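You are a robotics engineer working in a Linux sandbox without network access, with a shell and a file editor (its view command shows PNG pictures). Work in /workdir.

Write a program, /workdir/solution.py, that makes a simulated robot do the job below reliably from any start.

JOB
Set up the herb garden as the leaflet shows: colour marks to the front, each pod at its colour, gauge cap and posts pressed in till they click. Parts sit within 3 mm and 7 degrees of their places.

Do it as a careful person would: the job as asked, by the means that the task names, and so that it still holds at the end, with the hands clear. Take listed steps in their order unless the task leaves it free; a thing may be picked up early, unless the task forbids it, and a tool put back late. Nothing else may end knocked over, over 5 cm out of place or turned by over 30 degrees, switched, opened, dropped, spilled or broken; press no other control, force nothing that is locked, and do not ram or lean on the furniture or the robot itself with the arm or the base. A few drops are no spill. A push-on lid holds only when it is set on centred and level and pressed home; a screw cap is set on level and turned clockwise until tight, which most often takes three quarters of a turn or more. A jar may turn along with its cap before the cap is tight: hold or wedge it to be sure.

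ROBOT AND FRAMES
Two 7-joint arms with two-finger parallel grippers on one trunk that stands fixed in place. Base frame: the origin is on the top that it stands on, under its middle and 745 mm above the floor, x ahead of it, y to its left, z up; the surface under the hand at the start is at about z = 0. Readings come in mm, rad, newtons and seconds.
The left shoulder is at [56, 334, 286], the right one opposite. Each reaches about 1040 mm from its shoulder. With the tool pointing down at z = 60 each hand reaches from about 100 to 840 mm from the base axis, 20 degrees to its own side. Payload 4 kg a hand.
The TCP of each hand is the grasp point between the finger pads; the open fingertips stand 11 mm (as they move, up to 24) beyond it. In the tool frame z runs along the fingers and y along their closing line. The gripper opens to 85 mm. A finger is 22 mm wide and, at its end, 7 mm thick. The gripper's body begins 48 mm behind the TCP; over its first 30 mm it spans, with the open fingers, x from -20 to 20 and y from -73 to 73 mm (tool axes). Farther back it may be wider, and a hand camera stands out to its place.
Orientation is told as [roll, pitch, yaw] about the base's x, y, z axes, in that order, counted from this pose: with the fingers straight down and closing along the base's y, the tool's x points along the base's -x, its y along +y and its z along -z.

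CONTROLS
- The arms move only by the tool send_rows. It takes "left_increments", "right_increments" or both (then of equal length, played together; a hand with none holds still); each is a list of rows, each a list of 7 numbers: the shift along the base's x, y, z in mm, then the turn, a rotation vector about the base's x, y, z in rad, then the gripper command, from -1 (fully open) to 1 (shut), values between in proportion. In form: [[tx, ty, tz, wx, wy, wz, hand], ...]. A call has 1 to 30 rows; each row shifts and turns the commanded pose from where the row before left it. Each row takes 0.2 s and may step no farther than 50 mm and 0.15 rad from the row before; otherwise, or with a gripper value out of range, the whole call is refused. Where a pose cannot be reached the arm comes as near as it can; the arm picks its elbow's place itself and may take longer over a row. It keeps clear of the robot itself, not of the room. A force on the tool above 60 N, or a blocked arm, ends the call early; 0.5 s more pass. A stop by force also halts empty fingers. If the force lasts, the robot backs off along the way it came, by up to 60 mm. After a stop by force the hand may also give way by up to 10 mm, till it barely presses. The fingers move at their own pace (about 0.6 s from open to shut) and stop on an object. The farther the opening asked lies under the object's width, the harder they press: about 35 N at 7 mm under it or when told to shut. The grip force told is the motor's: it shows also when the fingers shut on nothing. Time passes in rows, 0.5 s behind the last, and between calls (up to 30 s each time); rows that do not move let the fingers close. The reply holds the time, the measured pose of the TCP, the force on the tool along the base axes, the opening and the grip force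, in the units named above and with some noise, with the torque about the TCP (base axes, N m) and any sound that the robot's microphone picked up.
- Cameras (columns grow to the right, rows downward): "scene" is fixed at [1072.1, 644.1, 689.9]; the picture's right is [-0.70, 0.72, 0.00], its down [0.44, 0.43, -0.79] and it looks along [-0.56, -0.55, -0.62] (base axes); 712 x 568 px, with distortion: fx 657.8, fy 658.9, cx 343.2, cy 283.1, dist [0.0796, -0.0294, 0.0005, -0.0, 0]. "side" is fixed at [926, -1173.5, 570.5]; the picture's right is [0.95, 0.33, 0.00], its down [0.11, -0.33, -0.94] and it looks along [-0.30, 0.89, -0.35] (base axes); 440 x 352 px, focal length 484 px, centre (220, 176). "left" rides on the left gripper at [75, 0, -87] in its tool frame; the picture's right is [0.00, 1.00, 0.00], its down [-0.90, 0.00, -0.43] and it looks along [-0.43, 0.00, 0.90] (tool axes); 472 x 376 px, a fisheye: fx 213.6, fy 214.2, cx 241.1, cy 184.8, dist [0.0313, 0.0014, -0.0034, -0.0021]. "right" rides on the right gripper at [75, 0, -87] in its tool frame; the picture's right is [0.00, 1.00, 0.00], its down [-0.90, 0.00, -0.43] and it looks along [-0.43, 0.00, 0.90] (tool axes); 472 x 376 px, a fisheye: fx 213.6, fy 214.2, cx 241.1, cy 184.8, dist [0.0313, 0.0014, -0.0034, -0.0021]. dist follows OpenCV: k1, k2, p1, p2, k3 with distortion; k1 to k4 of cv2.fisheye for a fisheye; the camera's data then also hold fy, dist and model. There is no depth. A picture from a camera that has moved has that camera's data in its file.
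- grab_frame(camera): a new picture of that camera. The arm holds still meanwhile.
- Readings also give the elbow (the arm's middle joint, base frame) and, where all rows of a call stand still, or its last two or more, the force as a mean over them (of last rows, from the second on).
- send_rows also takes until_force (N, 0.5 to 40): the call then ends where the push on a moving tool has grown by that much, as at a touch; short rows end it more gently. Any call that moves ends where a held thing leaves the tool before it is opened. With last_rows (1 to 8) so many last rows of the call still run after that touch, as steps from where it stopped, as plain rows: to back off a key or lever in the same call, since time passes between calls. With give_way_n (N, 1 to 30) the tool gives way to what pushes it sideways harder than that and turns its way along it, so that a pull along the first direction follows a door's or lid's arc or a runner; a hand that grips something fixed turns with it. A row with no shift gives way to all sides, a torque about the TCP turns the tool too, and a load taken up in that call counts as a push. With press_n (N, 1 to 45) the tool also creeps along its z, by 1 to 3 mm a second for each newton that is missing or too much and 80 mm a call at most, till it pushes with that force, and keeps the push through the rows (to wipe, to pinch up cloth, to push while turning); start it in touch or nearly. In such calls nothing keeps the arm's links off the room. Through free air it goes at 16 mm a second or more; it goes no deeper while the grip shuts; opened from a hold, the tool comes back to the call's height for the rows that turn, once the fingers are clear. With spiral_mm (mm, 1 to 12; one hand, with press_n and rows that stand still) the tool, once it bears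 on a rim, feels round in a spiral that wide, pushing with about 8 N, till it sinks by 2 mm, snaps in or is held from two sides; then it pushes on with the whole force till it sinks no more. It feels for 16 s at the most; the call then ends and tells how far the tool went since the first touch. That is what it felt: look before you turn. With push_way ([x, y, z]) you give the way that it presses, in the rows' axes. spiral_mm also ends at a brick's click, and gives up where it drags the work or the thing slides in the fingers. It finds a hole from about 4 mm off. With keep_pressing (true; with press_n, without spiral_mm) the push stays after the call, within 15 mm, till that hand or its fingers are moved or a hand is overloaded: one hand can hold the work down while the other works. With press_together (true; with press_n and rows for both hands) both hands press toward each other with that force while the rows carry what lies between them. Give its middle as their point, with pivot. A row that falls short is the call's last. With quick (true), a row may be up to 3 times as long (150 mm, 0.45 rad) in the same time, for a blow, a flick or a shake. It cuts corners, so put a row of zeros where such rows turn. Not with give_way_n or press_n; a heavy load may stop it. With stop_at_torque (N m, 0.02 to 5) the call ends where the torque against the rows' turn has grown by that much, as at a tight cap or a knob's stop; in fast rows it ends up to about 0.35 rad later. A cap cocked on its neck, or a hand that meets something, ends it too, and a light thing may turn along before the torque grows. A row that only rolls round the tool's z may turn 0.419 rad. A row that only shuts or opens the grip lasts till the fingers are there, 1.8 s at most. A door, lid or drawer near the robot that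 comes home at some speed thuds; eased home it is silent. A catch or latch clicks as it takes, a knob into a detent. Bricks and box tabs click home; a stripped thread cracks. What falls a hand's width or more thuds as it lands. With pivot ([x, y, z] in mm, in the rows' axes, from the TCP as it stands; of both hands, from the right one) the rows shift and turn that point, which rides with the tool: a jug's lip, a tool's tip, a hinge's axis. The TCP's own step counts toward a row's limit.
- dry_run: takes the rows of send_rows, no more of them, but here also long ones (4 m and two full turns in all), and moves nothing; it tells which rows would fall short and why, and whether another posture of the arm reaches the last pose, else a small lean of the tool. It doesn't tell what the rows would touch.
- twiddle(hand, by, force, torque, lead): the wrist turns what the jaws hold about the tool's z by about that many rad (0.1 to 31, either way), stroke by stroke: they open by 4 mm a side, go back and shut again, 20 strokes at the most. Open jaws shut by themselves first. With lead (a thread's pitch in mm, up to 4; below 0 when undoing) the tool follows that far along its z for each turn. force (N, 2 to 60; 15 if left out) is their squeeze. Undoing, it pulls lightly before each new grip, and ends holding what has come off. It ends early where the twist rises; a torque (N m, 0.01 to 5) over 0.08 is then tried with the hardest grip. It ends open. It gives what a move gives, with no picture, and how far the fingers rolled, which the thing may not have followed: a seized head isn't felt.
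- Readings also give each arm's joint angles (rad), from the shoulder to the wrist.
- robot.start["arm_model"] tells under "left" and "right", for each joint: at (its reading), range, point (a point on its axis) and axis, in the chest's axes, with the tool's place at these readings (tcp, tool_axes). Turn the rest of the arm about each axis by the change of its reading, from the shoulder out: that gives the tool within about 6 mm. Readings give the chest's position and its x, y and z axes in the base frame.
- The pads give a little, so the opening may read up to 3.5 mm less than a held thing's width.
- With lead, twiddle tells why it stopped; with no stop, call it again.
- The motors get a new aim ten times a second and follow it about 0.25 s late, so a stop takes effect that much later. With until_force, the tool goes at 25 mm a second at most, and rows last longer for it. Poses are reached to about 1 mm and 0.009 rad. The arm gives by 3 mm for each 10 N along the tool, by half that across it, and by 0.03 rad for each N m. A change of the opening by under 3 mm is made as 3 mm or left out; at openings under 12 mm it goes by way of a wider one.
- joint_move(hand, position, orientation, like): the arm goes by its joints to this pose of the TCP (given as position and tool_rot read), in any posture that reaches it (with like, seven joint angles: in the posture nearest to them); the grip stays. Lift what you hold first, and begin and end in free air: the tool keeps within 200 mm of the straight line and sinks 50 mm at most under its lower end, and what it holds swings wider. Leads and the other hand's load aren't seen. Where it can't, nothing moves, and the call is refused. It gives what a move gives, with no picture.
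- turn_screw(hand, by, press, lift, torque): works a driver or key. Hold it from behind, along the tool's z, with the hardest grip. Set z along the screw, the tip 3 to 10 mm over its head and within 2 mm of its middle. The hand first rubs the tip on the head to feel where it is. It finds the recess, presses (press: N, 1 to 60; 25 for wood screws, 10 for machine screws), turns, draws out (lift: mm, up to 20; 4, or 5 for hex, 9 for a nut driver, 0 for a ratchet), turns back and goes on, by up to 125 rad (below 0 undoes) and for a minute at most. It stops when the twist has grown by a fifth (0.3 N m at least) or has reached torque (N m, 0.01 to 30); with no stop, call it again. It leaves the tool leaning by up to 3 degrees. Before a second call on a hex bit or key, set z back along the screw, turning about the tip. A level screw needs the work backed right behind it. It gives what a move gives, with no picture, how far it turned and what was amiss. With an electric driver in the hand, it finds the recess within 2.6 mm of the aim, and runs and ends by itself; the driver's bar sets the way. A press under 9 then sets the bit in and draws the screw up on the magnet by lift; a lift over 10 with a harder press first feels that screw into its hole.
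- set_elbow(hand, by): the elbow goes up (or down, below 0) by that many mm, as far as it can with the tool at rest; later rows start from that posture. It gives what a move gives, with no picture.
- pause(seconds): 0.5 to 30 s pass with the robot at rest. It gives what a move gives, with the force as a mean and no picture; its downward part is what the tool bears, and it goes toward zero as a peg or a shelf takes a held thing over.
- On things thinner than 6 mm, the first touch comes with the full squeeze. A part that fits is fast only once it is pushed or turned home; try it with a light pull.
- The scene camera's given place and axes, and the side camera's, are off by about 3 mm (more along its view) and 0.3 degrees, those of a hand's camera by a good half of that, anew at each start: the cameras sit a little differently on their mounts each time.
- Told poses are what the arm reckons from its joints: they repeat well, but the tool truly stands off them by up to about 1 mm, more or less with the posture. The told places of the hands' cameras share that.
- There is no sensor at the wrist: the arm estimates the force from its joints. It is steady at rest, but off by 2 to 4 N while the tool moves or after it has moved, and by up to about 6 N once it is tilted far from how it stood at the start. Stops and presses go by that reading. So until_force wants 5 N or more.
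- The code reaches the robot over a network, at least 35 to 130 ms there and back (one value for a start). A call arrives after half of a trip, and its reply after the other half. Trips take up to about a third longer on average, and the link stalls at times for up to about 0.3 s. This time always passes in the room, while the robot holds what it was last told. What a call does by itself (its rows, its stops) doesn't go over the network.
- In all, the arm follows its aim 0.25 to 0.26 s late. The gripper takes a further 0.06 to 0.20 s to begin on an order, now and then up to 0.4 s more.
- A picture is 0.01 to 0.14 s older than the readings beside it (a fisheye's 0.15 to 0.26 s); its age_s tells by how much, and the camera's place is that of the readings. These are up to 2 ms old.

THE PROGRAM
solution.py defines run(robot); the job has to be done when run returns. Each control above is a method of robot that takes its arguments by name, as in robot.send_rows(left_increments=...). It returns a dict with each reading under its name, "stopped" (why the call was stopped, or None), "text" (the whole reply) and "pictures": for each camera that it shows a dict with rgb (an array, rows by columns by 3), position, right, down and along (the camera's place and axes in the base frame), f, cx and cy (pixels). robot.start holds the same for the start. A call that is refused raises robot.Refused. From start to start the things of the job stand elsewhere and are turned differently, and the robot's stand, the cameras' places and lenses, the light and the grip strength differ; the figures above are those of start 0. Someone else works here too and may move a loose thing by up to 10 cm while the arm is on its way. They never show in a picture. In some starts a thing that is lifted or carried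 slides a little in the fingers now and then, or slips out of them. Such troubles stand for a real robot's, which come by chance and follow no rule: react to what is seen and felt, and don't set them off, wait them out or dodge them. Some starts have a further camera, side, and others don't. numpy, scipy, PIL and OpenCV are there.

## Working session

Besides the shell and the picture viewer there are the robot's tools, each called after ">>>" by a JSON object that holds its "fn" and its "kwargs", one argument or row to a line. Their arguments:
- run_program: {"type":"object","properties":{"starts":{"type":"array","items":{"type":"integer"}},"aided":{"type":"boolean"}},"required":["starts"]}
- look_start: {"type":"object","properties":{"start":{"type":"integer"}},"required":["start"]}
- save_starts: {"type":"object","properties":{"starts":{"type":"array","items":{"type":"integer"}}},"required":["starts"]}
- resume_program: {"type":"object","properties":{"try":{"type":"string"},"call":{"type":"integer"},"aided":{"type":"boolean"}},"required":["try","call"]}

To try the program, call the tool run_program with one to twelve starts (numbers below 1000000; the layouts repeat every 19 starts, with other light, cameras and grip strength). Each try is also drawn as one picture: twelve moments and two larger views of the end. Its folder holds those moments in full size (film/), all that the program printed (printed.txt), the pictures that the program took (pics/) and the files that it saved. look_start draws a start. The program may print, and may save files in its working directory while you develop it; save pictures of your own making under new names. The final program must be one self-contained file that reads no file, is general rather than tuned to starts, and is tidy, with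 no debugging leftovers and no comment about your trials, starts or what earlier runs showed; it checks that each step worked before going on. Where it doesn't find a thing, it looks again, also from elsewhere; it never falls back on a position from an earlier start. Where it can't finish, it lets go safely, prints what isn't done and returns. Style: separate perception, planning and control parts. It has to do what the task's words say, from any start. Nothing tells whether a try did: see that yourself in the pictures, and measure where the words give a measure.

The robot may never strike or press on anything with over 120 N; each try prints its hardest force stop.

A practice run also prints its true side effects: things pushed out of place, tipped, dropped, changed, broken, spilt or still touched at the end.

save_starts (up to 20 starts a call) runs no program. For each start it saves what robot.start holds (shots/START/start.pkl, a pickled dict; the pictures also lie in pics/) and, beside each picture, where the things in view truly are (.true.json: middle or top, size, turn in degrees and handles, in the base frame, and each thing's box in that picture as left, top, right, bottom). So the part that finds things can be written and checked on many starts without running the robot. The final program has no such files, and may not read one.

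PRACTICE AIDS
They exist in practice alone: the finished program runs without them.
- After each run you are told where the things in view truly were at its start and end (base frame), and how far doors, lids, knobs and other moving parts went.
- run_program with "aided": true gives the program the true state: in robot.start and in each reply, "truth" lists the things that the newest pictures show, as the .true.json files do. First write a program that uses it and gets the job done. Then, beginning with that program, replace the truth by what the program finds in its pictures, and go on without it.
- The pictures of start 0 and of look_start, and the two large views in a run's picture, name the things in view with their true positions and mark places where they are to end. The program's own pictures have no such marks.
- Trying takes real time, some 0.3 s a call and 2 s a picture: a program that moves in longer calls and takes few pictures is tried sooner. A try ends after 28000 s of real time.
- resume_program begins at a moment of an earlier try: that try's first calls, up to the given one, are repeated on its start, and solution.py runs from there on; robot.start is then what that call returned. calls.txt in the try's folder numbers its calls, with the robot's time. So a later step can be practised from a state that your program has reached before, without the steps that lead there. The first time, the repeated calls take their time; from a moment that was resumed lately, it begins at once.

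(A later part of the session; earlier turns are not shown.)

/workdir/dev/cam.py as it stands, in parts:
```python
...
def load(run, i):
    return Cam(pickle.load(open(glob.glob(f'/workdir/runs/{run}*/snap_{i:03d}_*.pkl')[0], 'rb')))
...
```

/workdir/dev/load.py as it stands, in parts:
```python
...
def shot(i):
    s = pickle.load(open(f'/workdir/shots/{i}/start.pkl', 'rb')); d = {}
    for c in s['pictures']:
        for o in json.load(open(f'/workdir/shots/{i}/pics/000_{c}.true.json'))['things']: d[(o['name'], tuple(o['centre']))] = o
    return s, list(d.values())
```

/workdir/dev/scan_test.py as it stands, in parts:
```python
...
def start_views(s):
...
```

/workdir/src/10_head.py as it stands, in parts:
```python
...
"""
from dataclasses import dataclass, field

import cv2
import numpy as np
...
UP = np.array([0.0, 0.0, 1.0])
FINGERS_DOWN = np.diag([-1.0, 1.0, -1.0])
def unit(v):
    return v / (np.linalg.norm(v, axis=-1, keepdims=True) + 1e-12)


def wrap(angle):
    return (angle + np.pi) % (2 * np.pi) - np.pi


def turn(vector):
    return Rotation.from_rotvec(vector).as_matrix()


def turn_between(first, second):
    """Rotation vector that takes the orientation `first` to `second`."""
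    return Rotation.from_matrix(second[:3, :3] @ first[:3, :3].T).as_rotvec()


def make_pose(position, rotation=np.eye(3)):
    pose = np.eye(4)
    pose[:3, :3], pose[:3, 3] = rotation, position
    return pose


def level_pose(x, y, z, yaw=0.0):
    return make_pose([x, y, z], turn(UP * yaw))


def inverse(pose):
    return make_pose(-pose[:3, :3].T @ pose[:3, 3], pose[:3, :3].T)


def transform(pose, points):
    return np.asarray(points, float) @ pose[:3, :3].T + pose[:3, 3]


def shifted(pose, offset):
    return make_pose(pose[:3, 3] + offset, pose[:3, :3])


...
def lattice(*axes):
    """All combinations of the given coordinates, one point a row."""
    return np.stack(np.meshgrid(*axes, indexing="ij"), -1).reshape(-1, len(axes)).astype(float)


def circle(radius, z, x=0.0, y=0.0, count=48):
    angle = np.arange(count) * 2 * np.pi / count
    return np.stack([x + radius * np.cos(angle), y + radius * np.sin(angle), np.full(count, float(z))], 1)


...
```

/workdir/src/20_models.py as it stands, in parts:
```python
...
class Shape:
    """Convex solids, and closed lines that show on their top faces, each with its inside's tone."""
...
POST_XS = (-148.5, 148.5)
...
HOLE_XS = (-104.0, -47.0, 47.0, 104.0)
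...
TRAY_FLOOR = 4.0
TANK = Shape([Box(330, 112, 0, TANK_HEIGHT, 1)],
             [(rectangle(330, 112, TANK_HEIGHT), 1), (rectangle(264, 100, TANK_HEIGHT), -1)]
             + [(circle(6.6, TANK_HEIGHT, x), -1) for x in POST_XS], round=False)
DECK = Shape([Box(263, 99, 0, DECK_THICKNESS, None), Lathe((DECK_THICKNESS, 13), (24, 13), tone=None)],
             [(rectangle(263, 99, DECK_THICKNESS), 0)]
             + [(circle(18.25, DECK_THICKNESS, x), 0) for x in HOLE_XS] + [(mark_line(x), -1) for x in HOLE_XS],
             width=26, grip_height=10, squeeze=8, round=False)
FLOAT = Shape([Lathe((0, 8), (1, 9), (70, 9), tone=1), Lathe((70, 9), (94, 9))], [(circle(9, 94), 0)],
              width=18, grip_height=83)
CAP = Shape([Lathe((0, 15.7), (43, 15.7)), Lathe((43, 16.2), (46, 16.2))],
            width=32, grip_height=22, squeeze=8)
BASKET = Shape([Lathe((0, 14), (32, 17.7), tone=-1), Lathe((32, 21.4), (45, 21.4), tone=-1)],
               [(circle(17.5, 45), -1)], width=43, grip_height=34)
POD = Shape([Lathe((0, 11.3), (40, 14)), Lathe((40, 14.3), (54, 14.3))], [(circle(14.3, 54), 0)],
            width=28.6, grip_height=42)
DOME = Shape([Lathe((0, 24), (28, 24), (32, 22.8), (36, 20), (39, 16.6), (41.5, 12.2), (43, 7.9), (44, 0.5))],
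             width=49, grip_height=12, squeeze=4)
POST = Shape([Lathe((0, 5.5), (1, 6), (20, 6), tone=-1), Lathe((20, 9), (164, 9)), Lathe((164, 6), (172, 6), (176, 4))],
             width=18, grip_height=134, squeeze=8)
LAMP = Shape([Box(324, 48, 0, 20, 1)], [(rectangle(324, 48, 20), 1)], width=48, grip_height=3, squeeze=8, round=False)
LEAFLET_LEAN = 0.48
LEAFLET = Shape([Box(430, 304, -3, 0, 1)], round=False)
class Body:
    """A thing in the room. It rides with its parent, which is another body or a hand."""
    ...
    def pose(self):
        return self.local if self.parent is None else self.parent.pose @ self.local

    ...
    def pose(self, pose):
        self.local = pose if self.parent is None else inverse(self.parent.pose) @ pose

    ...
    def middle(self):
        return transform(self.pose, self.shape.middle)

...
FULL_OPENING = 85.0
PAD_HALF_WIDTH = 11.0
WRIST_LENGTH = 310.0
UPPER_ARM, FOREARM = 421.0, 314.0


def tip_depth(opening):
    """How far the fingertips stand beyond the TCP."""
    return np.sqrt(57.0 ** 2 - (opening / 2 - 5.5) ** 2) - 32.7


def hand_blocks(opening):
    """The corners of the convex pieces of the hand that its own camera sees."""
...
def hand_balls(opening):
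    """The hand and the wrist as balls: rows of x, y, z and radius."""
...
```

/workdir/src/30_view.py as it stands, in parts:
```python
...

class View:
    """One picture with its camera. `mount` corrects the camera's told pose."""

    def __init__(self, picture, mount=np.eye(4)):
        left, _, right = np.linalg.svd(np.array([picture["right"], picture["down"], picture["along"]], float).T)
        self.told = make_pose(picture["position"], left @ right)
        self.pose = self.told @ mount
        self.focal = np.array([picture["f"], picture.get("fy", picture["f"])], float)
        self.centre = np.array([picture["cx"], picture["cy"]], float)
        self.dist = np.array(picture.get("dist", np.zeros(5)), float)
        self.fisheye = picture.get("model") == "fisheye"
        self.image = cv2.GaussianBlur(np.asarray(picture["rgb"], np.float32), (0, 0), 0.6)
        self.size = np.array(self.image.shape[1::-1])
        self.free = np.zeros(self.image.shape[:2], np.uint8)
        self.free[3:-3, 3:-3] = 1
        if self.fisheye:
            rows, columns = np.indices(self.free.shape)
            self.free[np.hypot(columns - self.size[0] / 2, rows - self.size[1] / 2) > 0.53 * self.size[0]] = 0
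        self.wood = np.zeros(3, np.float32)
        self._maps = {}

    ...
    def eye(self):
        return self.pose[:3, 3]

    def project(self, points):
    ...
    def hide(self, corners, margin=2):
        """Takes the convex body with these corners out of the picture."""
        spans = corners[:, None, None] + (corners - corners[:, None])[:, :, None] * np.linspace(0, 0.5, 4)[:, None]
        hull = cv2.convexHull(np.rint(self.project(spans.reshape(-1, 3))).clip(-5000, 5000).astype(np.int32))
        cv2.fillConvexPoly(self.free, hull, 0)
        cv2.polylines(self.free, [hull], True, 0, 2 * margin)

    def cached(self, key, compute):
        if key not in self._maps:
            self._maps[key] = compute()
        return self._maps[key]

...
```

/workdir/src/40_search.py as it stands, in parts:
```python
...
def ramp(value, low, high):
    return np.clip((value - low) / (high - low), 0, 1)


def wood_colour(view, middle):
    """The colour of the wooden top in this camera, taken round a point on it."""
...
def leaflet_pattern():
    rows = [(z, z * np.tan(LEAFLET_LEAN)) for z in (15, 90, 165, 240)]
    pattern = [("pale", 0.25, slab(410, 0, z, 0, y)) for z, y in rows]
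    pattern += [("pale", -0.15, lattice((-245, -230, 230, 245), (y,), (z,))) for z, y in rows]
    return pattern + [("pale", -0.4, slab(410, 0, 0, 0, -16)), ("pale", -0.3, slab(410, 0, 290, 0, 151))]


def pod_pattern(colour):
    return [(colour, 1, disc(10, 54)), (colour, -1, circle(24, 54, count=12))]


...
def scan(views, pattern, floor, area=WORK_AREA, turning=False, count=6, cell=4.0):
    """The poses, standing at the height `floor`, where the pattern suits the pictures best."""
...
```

View /workdir/tmp/a.png

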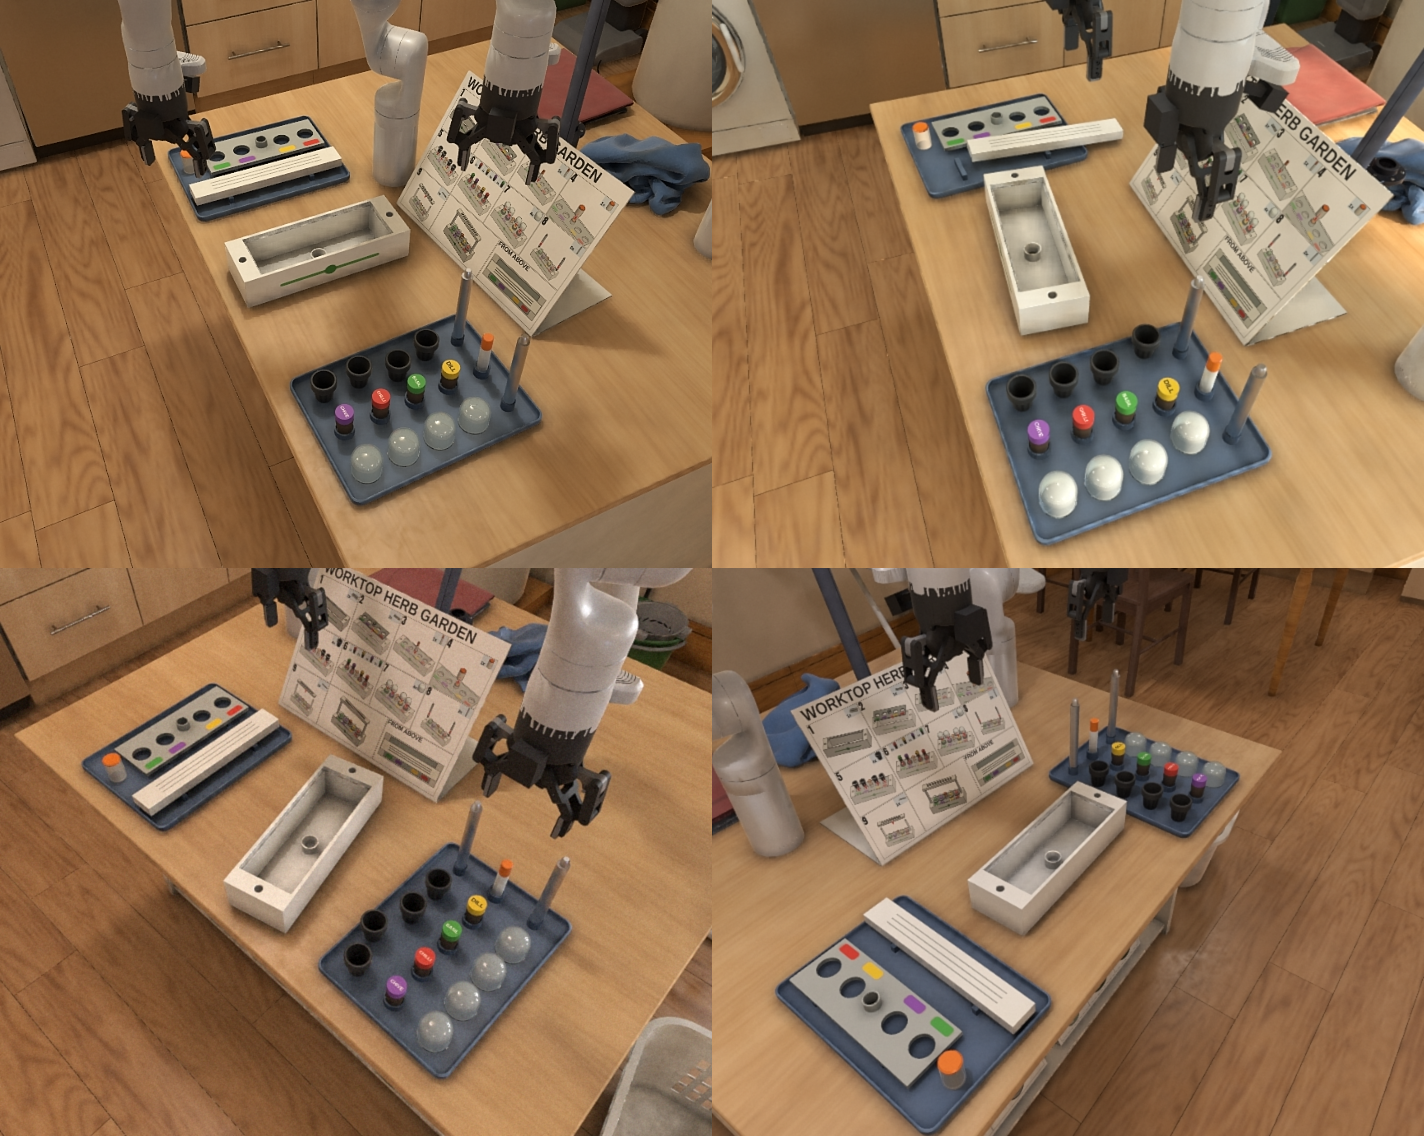

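```bash
cd /workdir; cat > src/60_plan.py <<'E'
# ---------------------------------------------------------------------------
# Planning: reach, clearance and routes
# ---------------------------------------------------------------------------

MAX_STRETCH = 718.0     # from the shoulder to the wrist
MIN_STRETCH = 290.0
MAX_TWIST = 2.5         # of the hand, counted from where its camera is on the side away from the shoulder
FAR = 40.0              # gaps wider than this are all alike
ROUTE_GAP = 20.0


def tool_rotation(heading, pitch=0.0):
    """Fingers down, turned about the vertical; a pitch above 0 points them toward the camera's side."""
    return turn(UP * heading) @ turn([0, pitch, 0]) @ FINGERS_DOWN


class Linkage:
    """The build of one arm, as far as planning needs it. Its methods take one pose or a stack of them."""

    def __init__(self, start, name):
        model = start["arm_model"][name]
        chest = make_pose(start["chest position"], np.array(start["chest axes"], float).T)
        self.shoulder = transform(chest, model["point"][1])
        self.twist_sign = -np.sign(np.dot(model["axis"][6], model["tool_axes"][2]))

    def span(self, poses):
        return poses[..., :3, 3] - WRIST_LENGTH * poses[..., :3, 2] - self.shoulder

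    def stretch(self, poses):
        return np.linalg.norm(self.span(poses), axis=-1)

    def reaches(self, poses):
        return (self.stretch(poses) < MAX_STRETCH) & (self.stretch(poses) > MIN_STRETCH)

    def bearing(self, poses):
        span = self.span(poses)
        return np.arctan2(span[..., 1], span[..., 0])

    def twist(self, poses, near=0.0):
        heading = np.arctan2(-poses[..., 0, 1], poses[..., 1, 1])
        return near + wrap(heading - self.bearing(poses) - np.pi - near)

    def heading(self, poses, near=0.0):
        """The tool's turn about the vertical, on the branch that the last joint can follow."""
        return self.bearing(poses) + np.pi + self.twist(poses, near)

    def links(self, poses):
        """Points along the upper arm and the forearm, with the elbow raised."""
        span, stretch = self.span(poses), np.minimum(self.stretch(poses), MAX_STRETCH)[..., None]
        ahead = unit(span)
        along = (UPPER_ARM ** 2 - FOREARM ** 2 + stretch ** 2) / (2 * stretch)
        rise = 0.85 * np.sqrt(np.maximum(UPPER_ARM ** 2 - along ** 2, 0))
        elbow = along * ahead + rise * unit(UP - ahead * ahead[..., 2:])
        points = [elbow * share for share in np.linspace(0.2, 1, 9)]
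        points += [elbow + (span - elbow) * share for share in np.linspace(0.2, 1, 5)]
        return self.shoulder + np.stack(points, -2)

    def line(self, first, last, shares, near=0.0):
        """Poses on the straight way between two poses; `near` is about the twist at the first."""
        headings = self.heading(first, near), self.heading(last)
        leans = [turn(-UP * heading) @ pose[:3, :3] for heading, pose in zip(headings, (first, last))]
        shares = np.asarray(shares, float)[:, None]
        poses = np.tile(np.eye(4), (len(shares), 1, 1))
        poses[:, :3, :3] = (turn(UP * (headings[0] + (headings[1] - headings[0]) * shares))
                            @ turn(turn_between(*leans) * shares) @ leans[0])
        poses[:, :3, 3] = first[:3, 3] + (last - first)[:3, 3] * shares
        return poses

    def steps(self, first, last, shift, angle, near=0.0):
        """How many steps of the given size the way takes."""
        poses = self.line(first, last, (0, 0.1), near)
        return 10 * max(np.linalg.norm((poses[1] - poses[0])[:3, 3]) / shift, np.linalg.norm(turn_between(*poses)) / angle)


def ball_centres(poses, balls):
    return balls[:, :3] @ np.swapaxes(poses[..., :3, :3], -1, -2) + poses[..., None, :3, 3]


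def gaps_to(centres, radii, bodies):
    """For each set of balls, the narrowest gap to the table and to each of the bodies (last axis)."""
    radii = np.broadcast_to(radii, centres.shape[:-1])
    gaps = [(centres[..., 2] - radii - TRAY_FLOOR).min(-1)]
    for body in bodies:
        near = np.linalg.norm(centres - body.middle, axis=-1) < body.shape.radius + radii + FAR
        gap = np.full(near.shape, FAR)
        gap[near] = body.distance(centres[near]) - radii[near]
        gaps.append(gap.min(-1))
    return np.minimum(np.stack(gaps, -1), FAR)


def hand_gaps(poses, balls, bodies):
    return gaps_to(ball_centres(poses, balls), balls[:, 3], bodies)


def link_gap(linkage, poses, bodies):
    tall = [body for body in bodies if body.middle[2] > 80]
    return gaps_to(linkage.links(poses), LINK_RADIUS, tall).min(-1)


def with_load(balls, shape, local):
    """The hand's balls together with points all over the box round a held shape."""
    extents = zip(shape.vertices.min(0), shape.vertices.max(0))
    points = lattice(*(np.linspace(low, high, int((high - low) / 26) + 2) for low, high in extents))
    return np.vstack([balls, np.c_[transform(local, points), np.zeros(len(points))]])


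def plan_route(linkage, start, goal, balls, bodies, near=0.0):
    """The shortest clear way: straight, or up, across (if need be, round) and down. None if there is none."""
    def clear(first, last, margin):
        count = int(linkage.steps(first, last, 18, 0.15, near if first is not bend else 0.0)) + 2
        poses = linkage.line(first, last, np.linspace(0, 1, count), near if first is not bend else 0.0)
        return (linkage.reaches(poses[1:]).all() and hand_gaps(poses, balls, bodies).min() >= margin
                and link_gap(linkage, poses[1:], bodies).min() > 0)

    def raised(pose):
        poses = np.array([shifted(pose, UP * rise) for rise in np.arange(0, 330, 22)])
        return poses[(hand_gaps(poses, balls, bodies).min(-1) >= ROUTE_GAP) & (linkage.stretch(poses) < MAX_STRETCH + 8)]

    bend = None
    if clear(start, goal, max(min(ROUTE_GAP, hand_gaps(np.array([start, goal]), balls, bodies).min() - 1), 8)):
        return [goal]
    sideways = unit(np.cross(UP, (goal - start)[:3, 3]))
    options = [(first, last, aside) for first in raised(start) for last in raised(goal)
               for aside in (0, -90, 90, -180, 180)]
    options.sort(key=lambda o: o[0][2, 3] + o[1][2, 3] + 0.5 * abs(o[0][2, 3] - o[1][2, 3]) + 2 * abs(o[2]))
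    for first, last, aside in options[:400]:
        bend = shifted(linkage.line(first, last, [0.5], near)[0], sideways * aside) if aside else None
        corners = [first, last] if bend is None else [first, bend, last]
        if all(clear(a, b, ROUTE_GAP - 2) for a, b in zip(corners, corners[1:])):
            return corners + [goal]
    return None


def plan_vantages(linkage, current, eye_in_tool, eye, bodies, twists=None):
    """Clear poses of an open hand that put its camera near `eye`, the likeliest first."""
    twists = np.linspace(-2.2, 2.2, 9) if twists is None else twists
    bearing = np.arctan2(*(eye - linkage.shoulder)[1::-1])
    inward = -np.array([np.cos(bearing), np.sin(bearing), 0])
    poses, costs = [], []
    for twist, back, rise in lattice(twists, np.arange(0, 260, 25), (0, 40, 80, 130)):
        rotation = tool_rotation(bearing + np.pi + twist)
        poses.append(make_pose(eye + inward * back + UP * rise - rotation @ eye_in_tool, rotation))
        costs.append(back + rise + 15 * abs(twist - linkage.twist(current)) + 10 * abs(twist))
    poses = np.array(poses)
    usable = (linkage.stretch(poses) < MAX_STRETCH - 15) & linkage.reaches(poses)
    usable &= np.abs(linkage.twist(poses)) < MAX_TWIST
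    usable[usable] = hand_gaps(poses[usable], hand_balls(FULL_OPENING), bodies).min(-1) > ROUTE_GAP + 5
    usable[usable] = link_gap(linkage, poses[usable], bodies) > 5
    return poses[usable][np.argsort(np.array(costs)[usable])]


def plan_parking(linkage, current, busy, bodies):
    """A pose for an idle hand that keeps well away from the points `busy`; None if it is so already."""
    def distance(pose):
        own = np.vstack([ball_centres(pose, hand_balls(FULL_OPENING))[::3], linkage.links(pose)[6:]])
        return np.linalg.norm(own[:, None] - busy, axis=2).min()

    if distance(current) > 170:
        return None
    outward = np.sign(linkage.shoulder[1])
    poses = [make_pose(linkage.shoulder + [380 * np.cos(bearing), 380 * np.sin(bearing), 80], tool_rotation(bearing + np.pi))
             for bearing in outward * np.arange(0.2, 1.5, 0.2)]
    poses = [pose for pose in poses if hand_gaps(pose, hand_balls(FULL_OPENING), bodies).min() > ROUTE_GAP]
    return max(poses, key=lambda pose: min(distance(pose), 260))


# ---------------------------------------------------------------------------
# Planning: grasps
# ---------------------------------------------------------------------------

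SPINS = np.arange(24) * np.pi / 12
PITCHES = (0.0, 0.2, -0.2, 0.4, -0.4, 0.6, -0.6)
APPROACH_ROOM = 14.0    # the jaws come to a part this much wider than it is
RELEASE_ROOM = 9.0


def grip_frame(shape, spin, pitch):
    """The tool's pose in the frame of the part that it holds."""
    rotation = tool_rotation(spin, pitch)
    bite = min((shape.height - shape.grip_height) / 2, 16.0)
    height = shape.grip_height + bite * np.cos(pitch) + PAD_HALF_WIDTH * abs(np.sin(pitch))
    return make_pose(UP * height - rotation[:, 2] * (tip_depth(shape.width) - bite), rotation)


def work_costs(linkage, poses, lift, opening, bodies):
    """How awkward it is to work at each pose and to rise from it by `lift`; infinite where it cannot be done."""
    lifted = poses.copy()
    lifted[:, 2, 3] += lift
    stretch, twist = np.maximum(linkage.stretch(poses), linkage.stretch(lifted)), np.abs(linkage.twist(poses))
    usable = linkage.reaches(poses) & linkage.reaches(lifted) & (twist < MAX_TWIST) & (poses[:, 2, 2] < -0.45)
    gaps = hand_gaps(poses[usable], hand_balls(opening), bodies)
    arm_gap = link_gap(linkage, poses[usable], bodies)
    costs = np.full(len(poses), np.inf)
    costs[usable] = np.where((gaps.min(1) > 0.5) & (arm_gap > 0),
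                             4 * np.exp(-gaps / 5).sum(1) + 2 * np.exp(-arm_gap / 10), np.inf)
    return costs + 1.5 * ramp(stretch, 670, MAX_STRETCH) + ramp(twist, 1.6, MAX_TWIST)


@dataclass
class Transfer:
    """One way to bring a part to its goal: the tool's pose in the part's frame and the part's pose at the goal."""
    hand: str
    grip: np.ndarray
    goal: np.ndarray
    cost: float


def plan_transfers(linkages, part, goal, entry, bodies):
    """Ways to take the part and to set it down at the goal, the best first."""
    shape, transfers = part.shape, []
    spins = SPINS[::12] if shape is LAMP else SPINS
    turns = SPINS if shape.round else SPINS[::12] if shape is LAMP else SPINS[:1]
    goals = np.array([goal @ level_pose(0, 0, 0, angle) for angle in turns])
    for (hand, linkage), pitch in product(linkages.items(), PITCHES):
        grips = np.array([grip_frame(shape, spin, pitch) for spin in spins])
        picks, places = part.pose @ grips, goals[None] @ grips[:, None]
        pick_costs = work_costs(linkage, picks, 75, min(shape.width + APPROACH_ROOM, FULL_OPENING), bodies)
        if shape.round:
            costs = work_costs(linkage, places[0], entry + 40, shape.width + RELEASE_ROOM, bodies)
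            place_costs = np.array([np.roll(costs, -index) for index in range(len(spins))])
        else:
            place_costs = work_costs(linkage, places.reshape(-1, 4, 4), entry + 40, shape.width + RELEASE_ROOM,
                                     bodies).reshape(len(spins), -1)
        costs = pick_costs[:, None] + place_costs + 4 * abs(pitch)
        costs += 0.15 * np.abs(linkage.twist(places) - linkage.twist(picks)[:, None])
        if shape is DECK:
            costs += np.cos(spins)[:, None] ** 2
        for i, j in np.argwhere(np.isfinite(costs)):
            transfers.append(Transfer(hand, grips[i], goals[j], costs[i, j]))
    return sorted(transfers, key=lambda transfer: transfer.cost)


E
python - <<'E'
import re
p='/workdir/src/10_head.py'; s=open(p).read()
s=s.replace("from dataclasses import dataclass, field\n","from dataclasses import dataclass, field\nfrom itertools import product\n")
open(p,'w').write(s)
p='/workdir/src/20_models.py'; s=open(p).read()
s=s.replace("UPPER_ARM, FOREARM = 421.0, 314.0\n","UPPER_ARM, FOREARM, LINK_RADIUS = 421.0, 314.0, 48.0\n")
open(p,'w').write(s)
E
cat > dev/plan_test.py <<'E'
exec(open('dev/scan_test.py').read().split("if __name__")[0])
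import os
def leaflet_body(foot): return Body('leaflet',LEAFLET,foot@make_pose([0,0,0],turn([np.pi/2-LEAFLET_LEAN,0,0]))@level_pose(0,152,0))
def world(i):
    s,th=shot(i); B=[]
    sh={'herb garden tank':TANK,'planting deck':DECK,'grow lamp':LAMP,'level float':FLOAT,'pod basket':BASKET,'pod dome':DOME}
    for o in th:
        shape=sh.get(o['name'],POD); B.append(Body(o['name'],shape,level_pose(*o['centre'][:2],o['foot_top_z'][0],np.radians(o['yaw']))))
    by=lambda sh:[b for b in B if b.shape is sh]
    f=by(FLOAT)[0].pose[:3,3]; d=unit(np.mean([b.pose[:3,3] for b in by(POD)],0)-f); n=np.cross(UP,d)
    for k in(-1,1): B.append(Body('post',POST,make_pose(f+75*k*n)))
    B.append(Body('cap',CAP,level_pose(*transform(by(DECK)[0].pose,[-164,0,0])[:2],4)))
    fn=f'tmp/leaf{i}.npy'
    if not os.path.exists(fn): np.save(fn,scan(start_views(s),leaflet_pattern(),0,turning=True,count=2)[0][1])
    B.append(leaflet_body(np.load(fn)))
    return s,B
if __name__=='__main__':
  for i in map(int,sys.argv[1:]):
    s,B=world(i); L={h:Linkage(s,h) for h in('left','right')}; by=lambda sh:[b for b in B if b.shape is sh]
    T=by(TANK)[0].pose; steps=[(by(DECK)[0],0,62,8),(by(FLOAT)[0],0,4,82),(by(CAP)[0],0,70,28)]
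    steps+=[(b,x,38,32) for b,x in zip(by(BASKET),HOLE_XS)]+[(b,x,40,43) for b,x in zip(by(POD),HOLE_XS)]+[(b,x,70,24) for b,x in zip(by(DOME),HOLE_XS)]+[(b,x,50,20) for b,x in zip(by(POST),POST_XS)]+[(by(LAMP)[0],0,214,12)]
    out=[]; t0=time.time()
    for b,x,z,e in steps:
        O=[o for o in B if o is not b]; g=T@level_pose(x,0,z); tr=plan_transfers(L,b,g,e,O); ok=None
        for k,t in enumerate(tr[:12]):
            r=plan_route(L[t.hand],b.pose@t.grip,shifted(t.goal@t.grip,UP*(e+8)),with_load(hand_balls(b.shape.width),b.shape,inverse(t.grip)),O)
            if r is not None: ok=t; break
        if ok is None: out.append(f'{b.name[-4:]}:FAIL{len(tr)}')
        else: out.append(f"{b.name[-4:]}:{t.hand[0]}{np.arcsin(np.hypot(*t.grip[:2,2])):.1f}/{t.cost:.0f}"+(f'#{k}' if k else '')+('~' if len(r)>3 else ''))
        b.pose=g
    print(i,' '.join(out),round(time.time()-t0))
E
python dev/plan_test.py $(seq 0 18)
```

```text
0 deck:r0.0/3 loat:l0.2/3~ cap:r0.0/1 sket:l0.0/5 sket:l0.0/4 sket:l0.0/4 sket:l0.0/5  pod:FAIL0  pod:FAIL0  pod:FAIL0  pod:FAIL0 dome:l0.0/2 dome:l0.0/2 dome:l0.0/2 dome:l0.0/2 post:l0.2/2 post:l0.0/0 lamp:r0.0/0 3
1 deck:r0.0/3 loat:l0.2/3~ cap:r0.0/1 sket:l0.0/4 sket:l0.0/4 sket:l0.0/4 sket:r0.0/5  pod:FAIL0  pod:FAIL0  pod:FAIL0  pod:FAIL0 dome:l0.0/2 dome:l0.0/2 dome:l0.0/2 dome:l0.0/2 post:r0.0/0 post:l0.0/0 lamp:r0.0/0 3
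2 deck:r0.0/3 loat:l0.2/3 cap:r0.0/1 sket:l0.0/4 sket:l0.0/4 sket:l0.0/5 sket:r0.0/5  pod:FAIL0  pod:FAIL0  pod:FAIL0  pod:FAIL0 dome:l0.0/2 dome:l0.0/2 dome:l0.0/2 dome:l0.2/4 post:l0.0/0 post:r0.4/2 lamp:r0.0/0 3
3 deck:r0.0/3 loat:l0.2/3 cap:r0.0/1 sket:l0.0/4 sket:l0.0/4 sket:l0.0/4 sket:l0.0/5  pod:FAIL0  pod:FAIL0  pod:FAIL0  pod:FAIL0 dome:l0.0/2 dome:l0.0/2 dome:l0.0/2 dome:l0.0/2 post:l0.0/0 post:l0.2/1~ lamp:r0.0/0 3
4 deck:r0.0/3 loat:l0.2/3~ cap:r0.0/1 sket:l0.0/4 sket:l0.0/4 sket:l0.0/4 sket:l0.0/5  pod:FAIL0  pod:FAIL0  pod:FAIL0  pod:FAIL0 dome:l0.0/2 dome:l0.0/2 dome:l0.0/2 dome:l0.0/2 post:l0.0/0 post:l0.0/1 lamp:r0.0/1 3
5 deck:r0.0/3 loat:l0.2/3 cap:r0.0/1 sket:l0.2/5 sket:l0.0/4 sket:l0.0/4 sket:l0.0/5  pod:FAIL0  pod:FAIL0  pod:FAIL0  pod:FAIL0 dome:l0.2/3 dome:l0.0/2 dome:l0.0/2 dome:l0.0/2 post:r0.2/1 post:l0.0/0 lamp:r0.0/0 3
6 deck:r0.0/3 loat:l0.2/3~ cap:r0.0/1 sket:l0.0/4 sket:l0.0/4 sket:l0.0/4 sket:l0.0/5  pod:FAIL0  pod:FAIL0  pod:FAIL0  pod:FAIL0 dome:l0.0/2 dome:l0.0/2 dome:l0.0/2 dome:l0.0/3 post:r0.2/1 post:l0.0/0 lamp:r0.0/0 3
7 deck:r0.0/4 loat:l0.2/3 cap:r0.2/2 sket:l0.0/4 sket:l0.0/4 sket:l0.0/4 sket:l0.0/5  pod:FAIL0  pod:FAIL0  pod:FAIL0  pod:FAIL0 dome:l0.0/2 dome:l0.0/2 dome:l0.0/2 dome:l0.0/2 post:l0.0/0 post:l0.0/1 lamp:l0.0/0 3
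8 deck:r0.0/3 loat:l0.2/3 cap:r0.0/1 sket:l0.0/4 sket:l0.0/4 sket:l0.0/4 sket:l0.2/6  pod:FAIL0  pod:FAIL0  pod:FAIL0  pod:FAIL0 dome:l0.0/2 dome:l0.0/2 dome:l0.0/2 dome:l0.0/2 post:l0.0/0 post:l0.2/1 lamp:r0.2/2 3
9 deck:r0.0/3 loat:l0.2/3 cap:r0.0/1 sket:l0.0/4 sket:l0.0/4 sket:l0.0/4 sket:l0.0/5  pod:FAIL0  pod:FAIL0  pod:FAIL0  pod:FAIL0 dome:l0.0/2 dome:l0.0/2 dome:l0.0/2 dome:l0.4/4 post:l0.0/0 post:l0.2/1 lamp:l0.0/1 3
10 deck:r0.0/3 loat:l0.2/3~ cap:r0.0/1 sket:l0.0/4 sket:l0.0/4 sket:l0.0/4 sket:l0.0/5  pod:FAIL0  pod:FAIL0  pod:FAIL0  pod:FAIL0 dome:l0.0/2 dome:l0.0/2 dome:l0.0/2 dome:l0.0/3 post:l0.0/0 post:l0.2/2 lamp:r0.0/0 3
11 deck:r0.0/3 loat:l0.2/3~ cap:r0.0/1 sket:l0.0/4 sket:l0.0/4 sket:l0.0/4 sket:l0.0/5  pod:FAIL0  pod:FAIL0  pod:FAIL0  pod:FAIL0 dome:l0.0/2 dome:l0.0/2 dome:l0.0/2 dome:l0.0/2 post:l0.2/1 post:l0.0/0 lamp:r0.0/0 3
12 deck:r0.0/3 loat:l0.2/3~ cap:r0.0/1 sket:l0.2/5 sket:l0.0/4 sket:l0.0/4 sket:l0.0/5  pod:FAIL0  pod:FAIL0  pod:FAIL0  pod:FAIL0 dome:l0.2/3 dome:l0.0/2 dome:l0.0/2 dome:l0.0/2 post:r0.2/1 post:l0.0/0 lamp:r0.0/0 3
13 deck:r0.0/3 loat:r0.2/3 cap:r0.0/1 sket:l0.2/5 sket:l0.2/5 sket:l0.0/4 sket:r0.2/5  pod:FAIL0  pod:FAIL0  pod:FAIL0  pod:FAIL0 dome:l0.2/3 dome:l0.2/3 dome:l0.0/2 dome:l0.2/3 post:r0.0/0 post:l0.0/0 lamp:r0.0/1 3
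14 deck:r0.0/3 loat:l0.2/3 cap:r0.0/1 sket:l0.0/4 sket:l0.0/4 sket:l0.0/4 sket:l0.0/6  pod:FAIL0  pod:FAIL0  pod:FAIL0  pod:FAIL0 dome:l0.0/2 dome:l0.0/2 dome:l0.0/2 dome:l0.0/3 post:l0.0/0 post:l0.2/2 lamp:r0.0/0 3
15 deck:r0.0/3 loat:l0.2/3 cap:r0.0/1 sket:l0.0/4 sket:l0.0/4 sket:l0.0/4 sket:l0.0/5  pod:FAIL0  pod:FAIL0  pod:FAIL0  pod:FAIL0 dome:l0.0/2 dome:l0.0/2 dome:l0.0/2 dome:l0.0/2 post:r0.2/1 post:l0.0/0 lamp:r0.0/1 3
16 deck:r0.0/3 loat:r0.2/3~ cap:r0.0/1 sket:r0.0/4 sket:r0.0/4 sket:r0.0/4 sket:r0.2/5  pod:FAIL0  pod:FAIL0  pod:FAIL0  pod:FAIL0 dome:r0.2/3 dome:r0.2/3 dome:r0.0/2 dome:r0.2/3 post:r0.0/0 post:r0.0/1 lamp:r0.2/1 3
17 deck:r0.0/3 loat:l0.2/3~ cap:r0.0/1 sket:l0.0/4 sket:l0.0/4 sket:l0.0/4 sket:l0.0/4  pod:FAIL0  pod:FAIL0  pod:FAIL0  pod:FAIL0 dome:l0.0/2 dome:l0.0/2 dome:l0.0/2 dome:l0.0/2 post:l0.0/0 post:l0.0/0 lamp:r0.0/0 3
18 deck:r0.0/3 loat:l0.2/3 cap:r0.0/1 sket:l0.0/5 sket:l0.0/4 sket:l0.0/4 sket:l0.0/4  pod:FAIL0  pod:FAIL0  pod:FAIL0  pod:FAIL0 dome:l0.0/2 dome:l0.0/2 dome:l0.0/2 dome:l0.0/2 post:l0.2/1 post:l0.0/0 lamp:r0.0/0 3
```

```bash
cd /workdir; sed -i 's/width=28.6, grip_height=42)/width=28.6, grip_height=44.5)/' src/20_models.py
python - <<'E'
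p='/workdir/src/30_view.py'; s=open(p).read()
s=s.replace('''    def cached(self, key, compute):''','''    def hide_balls(self, centres, radii):
        ahead = (centres - self.eye) @ self.pose[:3, 2] > 0
        sizes = 1.2 * self.focal[0] * (radii + 4) / np.linalg.norm(centres - self.eye, axis=1)
        for pixel, size in zip(self.project(centres[ahead]), sizes[ahead]):
            cv2.circle(self.free, np.rint(pixel).astype(int).tolist(), int(size) + 1, 0, -1)

    def cached(self, key, compute):''')
s=s.replace('''        left, _, right = np.linalg.svd(np.array([picture["right"], picture["down"], picture["along"]], float).T)
        self.told = make_pose(picture["position"], left @ right)
''','''        self.told = told_pose(picture)
''')
s=s.replace('''class View:''','''def told_pose(picture):
    left, _, right = np.linalg.svd(np.array([picture["right"], picture["down"], picture["along"]], float).T)
    return make_pose(picture["position"], left @ right)


class View:''')
open(p,'w').write(s)
E
cat > src/70_control.py <<'E'
# ---------------------------------------------------------------------------
# Control
# ---------------------------------------------------------------------------

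ROWS_PER_CALL = 30
TOUCH_FORCE = 8.0


class Setback(Exception):
    """A step did not go as planned; it may be tried again after a new look."""


class Arm:
    """One arm with its gripper. `pose` is the measured pose of the TCP and `aim` the commanded one."""

    def __init__(self, robot, name):
        self.robot, self.name = robot, name
        self.linkage = Linkage(robot.start, name)
        self.read(robot.start)
        self.aim, self.asked = self.pose, FULL_OPENING

    def read(self, reply):
        rotation = Rotation.from_euler("xyz", reply[self.name + "_tool_rot"]).as_matrix() @ FINGERS_DOWN
        self.pose = make_pose(reply[self.name + "_position"], rotation)
        self.opening = reply[self.name + "_opening"]
        self.force = np.array(reply.get(self.name + "_mean force", reply[self.name + "_wrist_force"]), float)
        self.twist = self.linkage.twist_sign * reply[self.name + "_joint angles"][6]

    def rows(self, poses):
        grip = float(np.clip(1 - 2 * self.asked / FULL_OPENING, -1, 1))
        return [[*map(float, (last - first)[:3, 3]), *map(float, turn_between(first, last)), grip]
                for first, last in zip([self.aim, *poses], poses)]

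    def send(self, poses, **options):
        """Plays one row for each pose; gives the last reply."""
        for index in range(0, len(poses), ROWS_PER_CALL):
            part = list(poses[index:index + ROWS_PER_CALL])
            reply = self.robot.send_rows(**{self.name + "_increments": self.rows(part)}, **options)
            self.read(reply)
            if reply["stopped"] or "press_n" in options:
                self.aim = make_pose(self.pose[:3, 3], self.aim[:3, :3])
                break
            self.aim = part[-1]
        return reply

    def way(self, corners, shift, angle):
        """Poses from the aim through the corners, gentle at both ends of each leg."""
        poses, first, near = [], self.aim, self.twist
        for last in corners:
            count = int(np.ceil(self.linkage.steps(first, last, shift, angle, near)))
            sizes = np.r_[0.5, np.ones(max(count - 1, 0)), 0.5]
            poses += list(self.linkage.line(first, last, np.cumsum(sizes) / sizes.sum(), near))
            first, near = last, self.linkage.twist(last, near if count < 3 else 0.0)
        return poses

    def resync(self):
        if np.linalg.norm((self.aim - self.pose)[:3, 3]) > 2.5:
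            self.aim = make_pose(self.pose[:3, 3], self.aim[:3, :3])
        if np.linalg.norm(turn_between(self.aim, self.pose)) > 0.016:
            self.aim = make_pose(self.aim[:3, 3], self.pose[:3, :3])

    def can_follow(self, corners):
        poses = self.way(corners, 400, 0.8)
        return "fall short" not in self.robot.dry_run(**{self.name + "_increments": self.rows(poses)})["text"]

    def travel(self, corners, shift=45.0, angle=0.14):
        self.resync()
        poses = self.way(corners, shift, angle)
        reply = self.send(poses + poses[-1:])
        if reply["stopped"]:
            raise Setback(f"the {self.name} arm was stopped on its way")
        if np.linalg.norm((self.pose - corners[-1])[:3, 3]) > 6 or np.linalg.norm(turn_between(self.pose, corners[-1])) > 0.05:
            self.aim = self.pose
            raise Setback(f"the {self.name} arm fell short")

    def shift(self, offset, step=15.0, **options):
        count = int(np.linalg.norm(offset) / step) + 1
        return self.send([shifted(self.aim, offset * (index + 1) / count) for index in range(count)], **options)

    def lower(self, depth, force=TOUCH_FORCE):
        """Goes down by `depth` or till it touches; tells whether it touched."""
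        return bool(self.shift(-UP * depth, 5.0, until_force=force)["stopped"])

    def press(self, force, rows=3, spiral=None):
        options = {} if spiral is None else {"spiral_mm": spiral}
        return self.send([self.aim] * rows, press_n=force, push_way=[0, 0, -1], **options)

    def set_opening(self, opening):
        self.asked = min(opening, FULL_OPENING)
        return self.send([self.aim])

    def settle(self, goal, probes, tolerance, tries=5):
        """Corrects the aim till the probes (points in the tool frame) are where the goal puts them."""
        for attempt in range(tries + 1):
            misses = transform(goal, probes) - transform(self.pose, probes)
            miss = np.linalg.norm(misses[:, :2], axis=1).max()
            if miss < tolerance * (1 + 0.15 * attempt) or attempt == tries:
                return miss
            rotation = turn_between(self.pose, goal)
            spread = np.linalg.norm((misses - misses.mean(0))[:, :2], axis=1).max()
            if np.linalg.norm(rotation) < 0.012:
                rotation = rotation * UP * (spread > tolerance / 2)
            lever = transform(self.pose, probes).mean(0) - self.pose[:3, 3]
            offset = (misses.mean(0) - np.cross(rotation, lever)) * (1.0 if miss > 2 else 0.7)
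            target = make_pose(self.aim[:3, 3] + offset, turn(rotation) @ self.aim[:3, :3])
            self.send(self.way([target], 15, 0.08))


class Cameras:
    """Takes pictures, with the robot masked out and the mounts as far as they are calibrated."""

    def __init__(self, robot, arms):
        self.robot, self.arms = robot, arms
        pictures = robot.start["pictures"]
        self.fixed = [name for name in pictures if name not in arms]
        self.mounts = {name: np.eye(4) for name in pictures}
        self.in_tool = {name: inverse(arm.pose) @ told_pose(pictures[name]) for name, arm in arms.items()}
        self.woods = {}
        self.first_views = [self.view(name, picture) for name, picture in pictures.items()]

    def view(self, name, picture):
        view = View(picture, self.mounts[name])
        for arm in self.arms.values():
            if arm.name == name:
                arm.pose = view.told @ inverse(self.in_tool[name])
                for block in hand_blocks(arm.opening):
                    view.hide(transform(arm.pose, block))
            else:
                balls = hand_balls(arm.opening)
                view.hide_balls(ball_centres(arm.pose, balls), balls[:, 3])
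        if name not in self.woods:
            self.woods[name] = wood_colour(view, np.mean([arm.pose[:3, 3] for arm in self.arms.values()], 0))
        view.wood = self.woods[name]
        return view

    def take(self, name):
        return self.view(name, self.robot.grab_frame(camera=name)["pictures"][name])


E
cat > dev/build.sh <<'E'
#!/bin/bash
# usage: build.sh [dev files...]
cd /workdir; cat src/[0-9]*.py "$@" > solution.py; python -c "import ast;ast.parse(open('solution.py').read())" && wc -l solution.py
E
chmod +x dev/build.sh
cat > dev/ex4.py <<'E'
import pickle, time
def leaflet_body(foot): return Body('leaflet',LEAFLET,foot@make_pose([0,0,0],turn([np.pi/2-LEAFLET_LEAN,0,0]))@level_pose(0,152,0))
def run(robot):
    np.set_printoptions(precision=2,suppress=True,linewidth=200)
    arms={h:Arm(robot,h) for h in('left','right')}; cams=Cameras(robot,arms); V=cams.first_views; out={'first':V,'truth':robot.start.get('truth')}
    tank=Body('tank',TANK,scan(V,TANK_PATTERN,0,turning=True)[0][1]); leaf=leaflet_body(scan(V,leaflet_pattern(),0,turning=True)[0][1])
    kit=np.median([scan(V,pod_pattern(c),4)[0][1][:3,3] for c in POD_COLOURS],0); lamp=scan(V,CAP_PATTERN,4)[0][1][:3,3]
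    lamp=[np.array(t['centre']) for t in robot.start['truth'] if t['name']=='planting deck'][0]
    B=[tank,leaf,Body('x',Shape([Box(2000,2000,0,185)]),level_pose(1150,0,0)),Body('x',Shape([Box(200,200,0,185)]),level_pose(*kit[:2],0))]
    def go(a,goal):
        o=arms['left' if a.name=='right' else 'right']
        r=plan_route(a.linkage,a.pose,goal,hand_balls(85),B,a.twist)
        busy=np.vstack([ball_centres(p,hand_balls(85))[::6] for p in a.way(r,60,.5)])
        p=plan_parking(o.linkage,o.pose,busy,B)
        if p is not None: o.travel(plan_route(o.linkage,o.pose,p,hand_balls(85),B,o.twist))
        a.travel(r)
    def nearest(p): return min(arms.values(),key=lambda a:np.linalg.norm((a.linkage.shoulder-p)[:2]))
    def look(a,eye,tw=None):
        P=plan_vantages(a.linkage,a.pose,cams.in_tool[a.name][:3,3],np.array(eye,float),B,tw); go(a,P[0]); return cams.take(a.name)
    for nm,c in(('kit',kit),('deck',lamp)):
        a=nearest(c); d=unit((c-a.linkage.shoulder)*[1,1,0]); n=np.cross(UP,d)
        out[nm]=[look(a,c*[1,1,0]+UP*320+k*70*n,[0.0]) for k in(-1,1)]
        if nm=='deck':
            out['cal']=[look(a,tank.pose[:3,3]+UP*320,[t]) for t in(-1.7,0,1.7)]; out['calhand']=a.name
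    out['fixed']=[cams.take(n) for n in cams.fixed]
    for vs in out.values():
        if isinstance(vs,list):
            for v in vs:
                if isinstance(v,View): v._maps={}
    pickle.dump({k:([v.__dict__ for v in vs] if k not in('truth','calhand') else vs) for k,vs in out.items()},open('views.pkl','wb'))
E
dev/build.sh dev/ex4.py
```

```text
1032 solution.py
```

>>> {"fn": "run_program", "kwargs": {
  "starts": [16,13,7],
  "aided": true
}}

```text
start 16: the program ran to its end; ended at 39 s after 17 calls; force stops 0; side effects: none; picture: runs/006_start16/film.png
truly, at the start (base frame, mm): herb garden tank middle [370.0, -380.0, 35.0], turned 135.0 degrees; planting deck middle [88.0, -629.0, 24.0], turned 134.0 degrees; level float middle [523.0, -25.0, 51.0], turned 47.0 degrees; pod basket middle [660.0, -256.0, 27.0], turned 47.0 degrees; basil pod middle [617.0, -113.0, 31.0], turned 47.0 degrees; pod dome middle [762.0, -146.0, 26.0], turned 47.0 degrees; pod basket middle [613.0, -212.0, 27.0], turned 47.0 degrees; chive pod middle [711.0, -201.0, 31.0], turned 47.0 degrees; pod dome middle [715.0, -102.0, 26.0], turned 47.0 degrees; pod basket middle [578.0, -156.0, 27.0], turned -64.0 degrees; dill pod middle [570.0, -70.0, 31.0], turned 47.0 degrees; pod dome middle [668.0, -59.0, 26.0], turned 47.0 degrees; pod basket middle [519.0, -125.0, 27.0], turned 47.0 degrees; chilli pod middle [664.0, -157.0, 31.0], turned 47.0 degrees; pod dome middle [622.0, -15.0, 26.0], turned 47.0 degrees; grow lamp middle [190.0, -569.0, 28.0], turned 134.0 degrees
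truly, at the end (base frame, mm): herb garden tank middle [370.0, -380.0, 35.0], turned 135.0 degrees; planting deck middle [88.0, -629.0, 24.0], turned 134.0 degrees; level float middle [523.0, -25.0, 51.0], turned 47.0 degrees; pod basket middle [660.0, -256.0, 27.0], turned 47.0 degrees; basil pod middle [617.0, -113.0, 31.0], turned 47.0 degrees; pod dome middle [762.0, -146.0, 26.0], turned 47.0 degrees; pod basket middle [613.0, -212.0, 27.0], turned 47.0 degrees; chive pod middle [711.0, -201.0, 31.0], turned 47.0 degrees; pod dome middle [715.0, -102.0, 26.0], turned 47.0 degrees; pod basket middle [578.0, -156.0, 27.0], turned -64.0 degrees; dill pod middle [570.0, -70.0, 31.0], turned 47.0 degrees; pod dome middle [668.0, -59.0, 26.0], turned 47.0 degrees; pod basket middle [519.0, -125.0, 27.0], turned 47.0 degrees; chilli pod middle [664.0, -157.0, 31.0], turned 47.0 degrees; pod dome middle [622.0, -15.0, 26.0], turned 47.0 degrees; grow lamp middle [190.0, -569.0, 28.0], turned 134.0 degrees

start 13: the program ran to its end; ended at 35 s after 16 calls; force stops 0; side effects: none; picture: runs/006_start13/film.png
truly, at the start (base frame, mm): herb garden tank middle [535.0, -106.0, 35.0], turned 84.0 degrees; planting deck middle [483.0, -500.0, 24.0], turned -177.0 degrees; level float middle [388.0, 245.0, 51.0], turned 90.0 degrees; pod basket middle [645.0, 170.0, 27.0], turned 90.0 degrees; basil pod middle [517.0, 245.0, 31.0], turned 90.0 degrees; pod dome middle [645.0, 320.0, 26.0], turned 90.0 degrees; pod basket middle [581.0, 170.0, 27.0], turned 90.0 degrees; chive pod middle [645.0, 245.0, 31.0], turned 90.0 degrees; pod dome middle [581.0, 320.0, 26.0], turned 90.0 degrees; pod basket middle [517.0, 170.0, 27.0], turned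 90.0 degrees; dill pod middle [453.0, 245.0, 31.0], turned 90.0 degrees; pod dome middle [517.0, 320.0, 26.0], turned 90.0 degrees; pod basket middle [439.0, 148.0, 27.0], turned 11.0 degrees; chilli pod middle [581.0, 245.0, 31.0], turned 90.0 degrees; pod dome middle [444.0, 301.0, 26.0], turned 102.0 degrees; grow lamp middle [407.0, -392.0, 28.0], turned -3.0 degrees
truly, at the end (base frame, mm): herb garden tank middle [535.0, -106.0, 35.0], turned 84.0 degrees; planting deck middle [483.0, -500.0, 24.0], turned -177.0 degrees; level float middle [388.0, 245.0, 51.0], turned 90.0 degrees; pod basket middle [645.0, 170.0, 27.0], turned 90.0 degrees; basil pod middle [517.0, 245.0, 31.0], turned 90.0 degrees; pod dome middle [645.0, 320.0, 26.0], turned 90.0 degrees; pod basket middle [581.0, 170.0, 27.0], turned 90.0 degrees; chive pod middle [645.0, 245.0, 31.0], turned 90.0 degrees; pod dome middle [581.0, 320.0, 26.0], turned 90.0 degrees; pod basket middle [517.0, 170.0, 27.0], turned 90.0 degrees; dill pod middle [453.0, 245.0, 31.0], turned 90.0 degrees; pod dome middle [517.0, 320.0, 26.0], turned 90.0 degrees; pod basket middle [439.0, 148.0, 27.0], turned 11.0 degrees; chilli pod middle [581.0, 245.0, 31.0], turned 90.0 degrees; pod dome middle [444.0, 301.0, 26.0], turned 102.0 degrees; grow lamp middle [407.0, -392.0, 28.0], turned -3.0 degrees

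start 7: the program ran to its end; ended at 33 s after 16 calls; force stops 0; side effects: none; picture: runs/006_start7/film.png
truly, at the start (base frame, mm): herb garden tank middle [526.0, 151.0, 35.0], turned 13.0 degrees; planting deck middle [491.0, -243.0, 24.0], turned -179.0 degrees; level float middle [385.0, 448.0, 51.0], turned 89.0 degrees; pod basket middle [640.0, 369.0, 27.0], turned 89.0 degrees; basil pod middle [514.0, 446.0, 31.0], turned 89.0 degrees; pod dome middle [643.0, 519.0, 26.0], turned 89.0 degrees; pod basket middle [580.0, 348.0, 27.0], turned -98.0 degrees; chive pod middle [642.0, 444.0, 31.0], turned 89.0 degrees; pod dome middle [579.0, 520.0, 26.0], turned 89.0 degrees; pod basket middle [512.0, 371.0, 27.0], turned 89.0 degrees; dill pod middle [450.0, 447.0, 31.0], turned 89.0 degrees; pod dome middle [515.0, 521.0, 26.0], turned 89.0 degrees; pod basket middle [448.0, 372.0, 27.0], turned 89.0 degrees; chilli pod middle [578.0, 445.0, 31.0], turned 89.0 degrees; pod dome middle [451.0, 522.0, 26.0], turned 89.0 degrees; grow lamp middle [516.0, -128.0, 28.0], turned -179.0 degrees
truly, at the end (base frame, mm): herb garden tank middle [526.0, 151.0, 35.0], turned 13.0 degrees; planting deck middle [491.0, -243.0, 24.0], turned -179.0 degrees; level float middle [385.0, 448.0, 51.0], turned 89.0 degrees; pod basket middle [640.0, 369.0, 27.0], turned 89.0 degrees; basil pod middle [514.0, 446.0, 31.0], turned 89.0 degrees; pod dome middle [643.0, 519.0, 26.0], turned 89.0 degrees; pod basket middle [580.0, 348.0, 27.0], turned -98.0 degrees; chive pod middle [642.0, 444.0, 31.0], turned 89.0 degrees; pod dome middle [579.0, 520.0, 26.0], turned 89.0 degrees; pod basket middle [512.0, 371.0, 27.0], turned 89.0 degrees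; dill pod middle [450.0, 447.0, 31.0], turned 89.0 degrees; pod dome middle [515.0, 521.0, 26.0], turned 89.0 degrees; pod basket middle [448.0, 372.0, 27.0], turned 89.0 degrees; chilli pod middle [578.0, 445.0, 31.0], turned 89.0 degrees; pod dome middle [451.0, 522.0, 26.0], turned 89.0 degrees; grow lamp middle [516.0, -128.0, 28.0], turned -179.0 degrees
```

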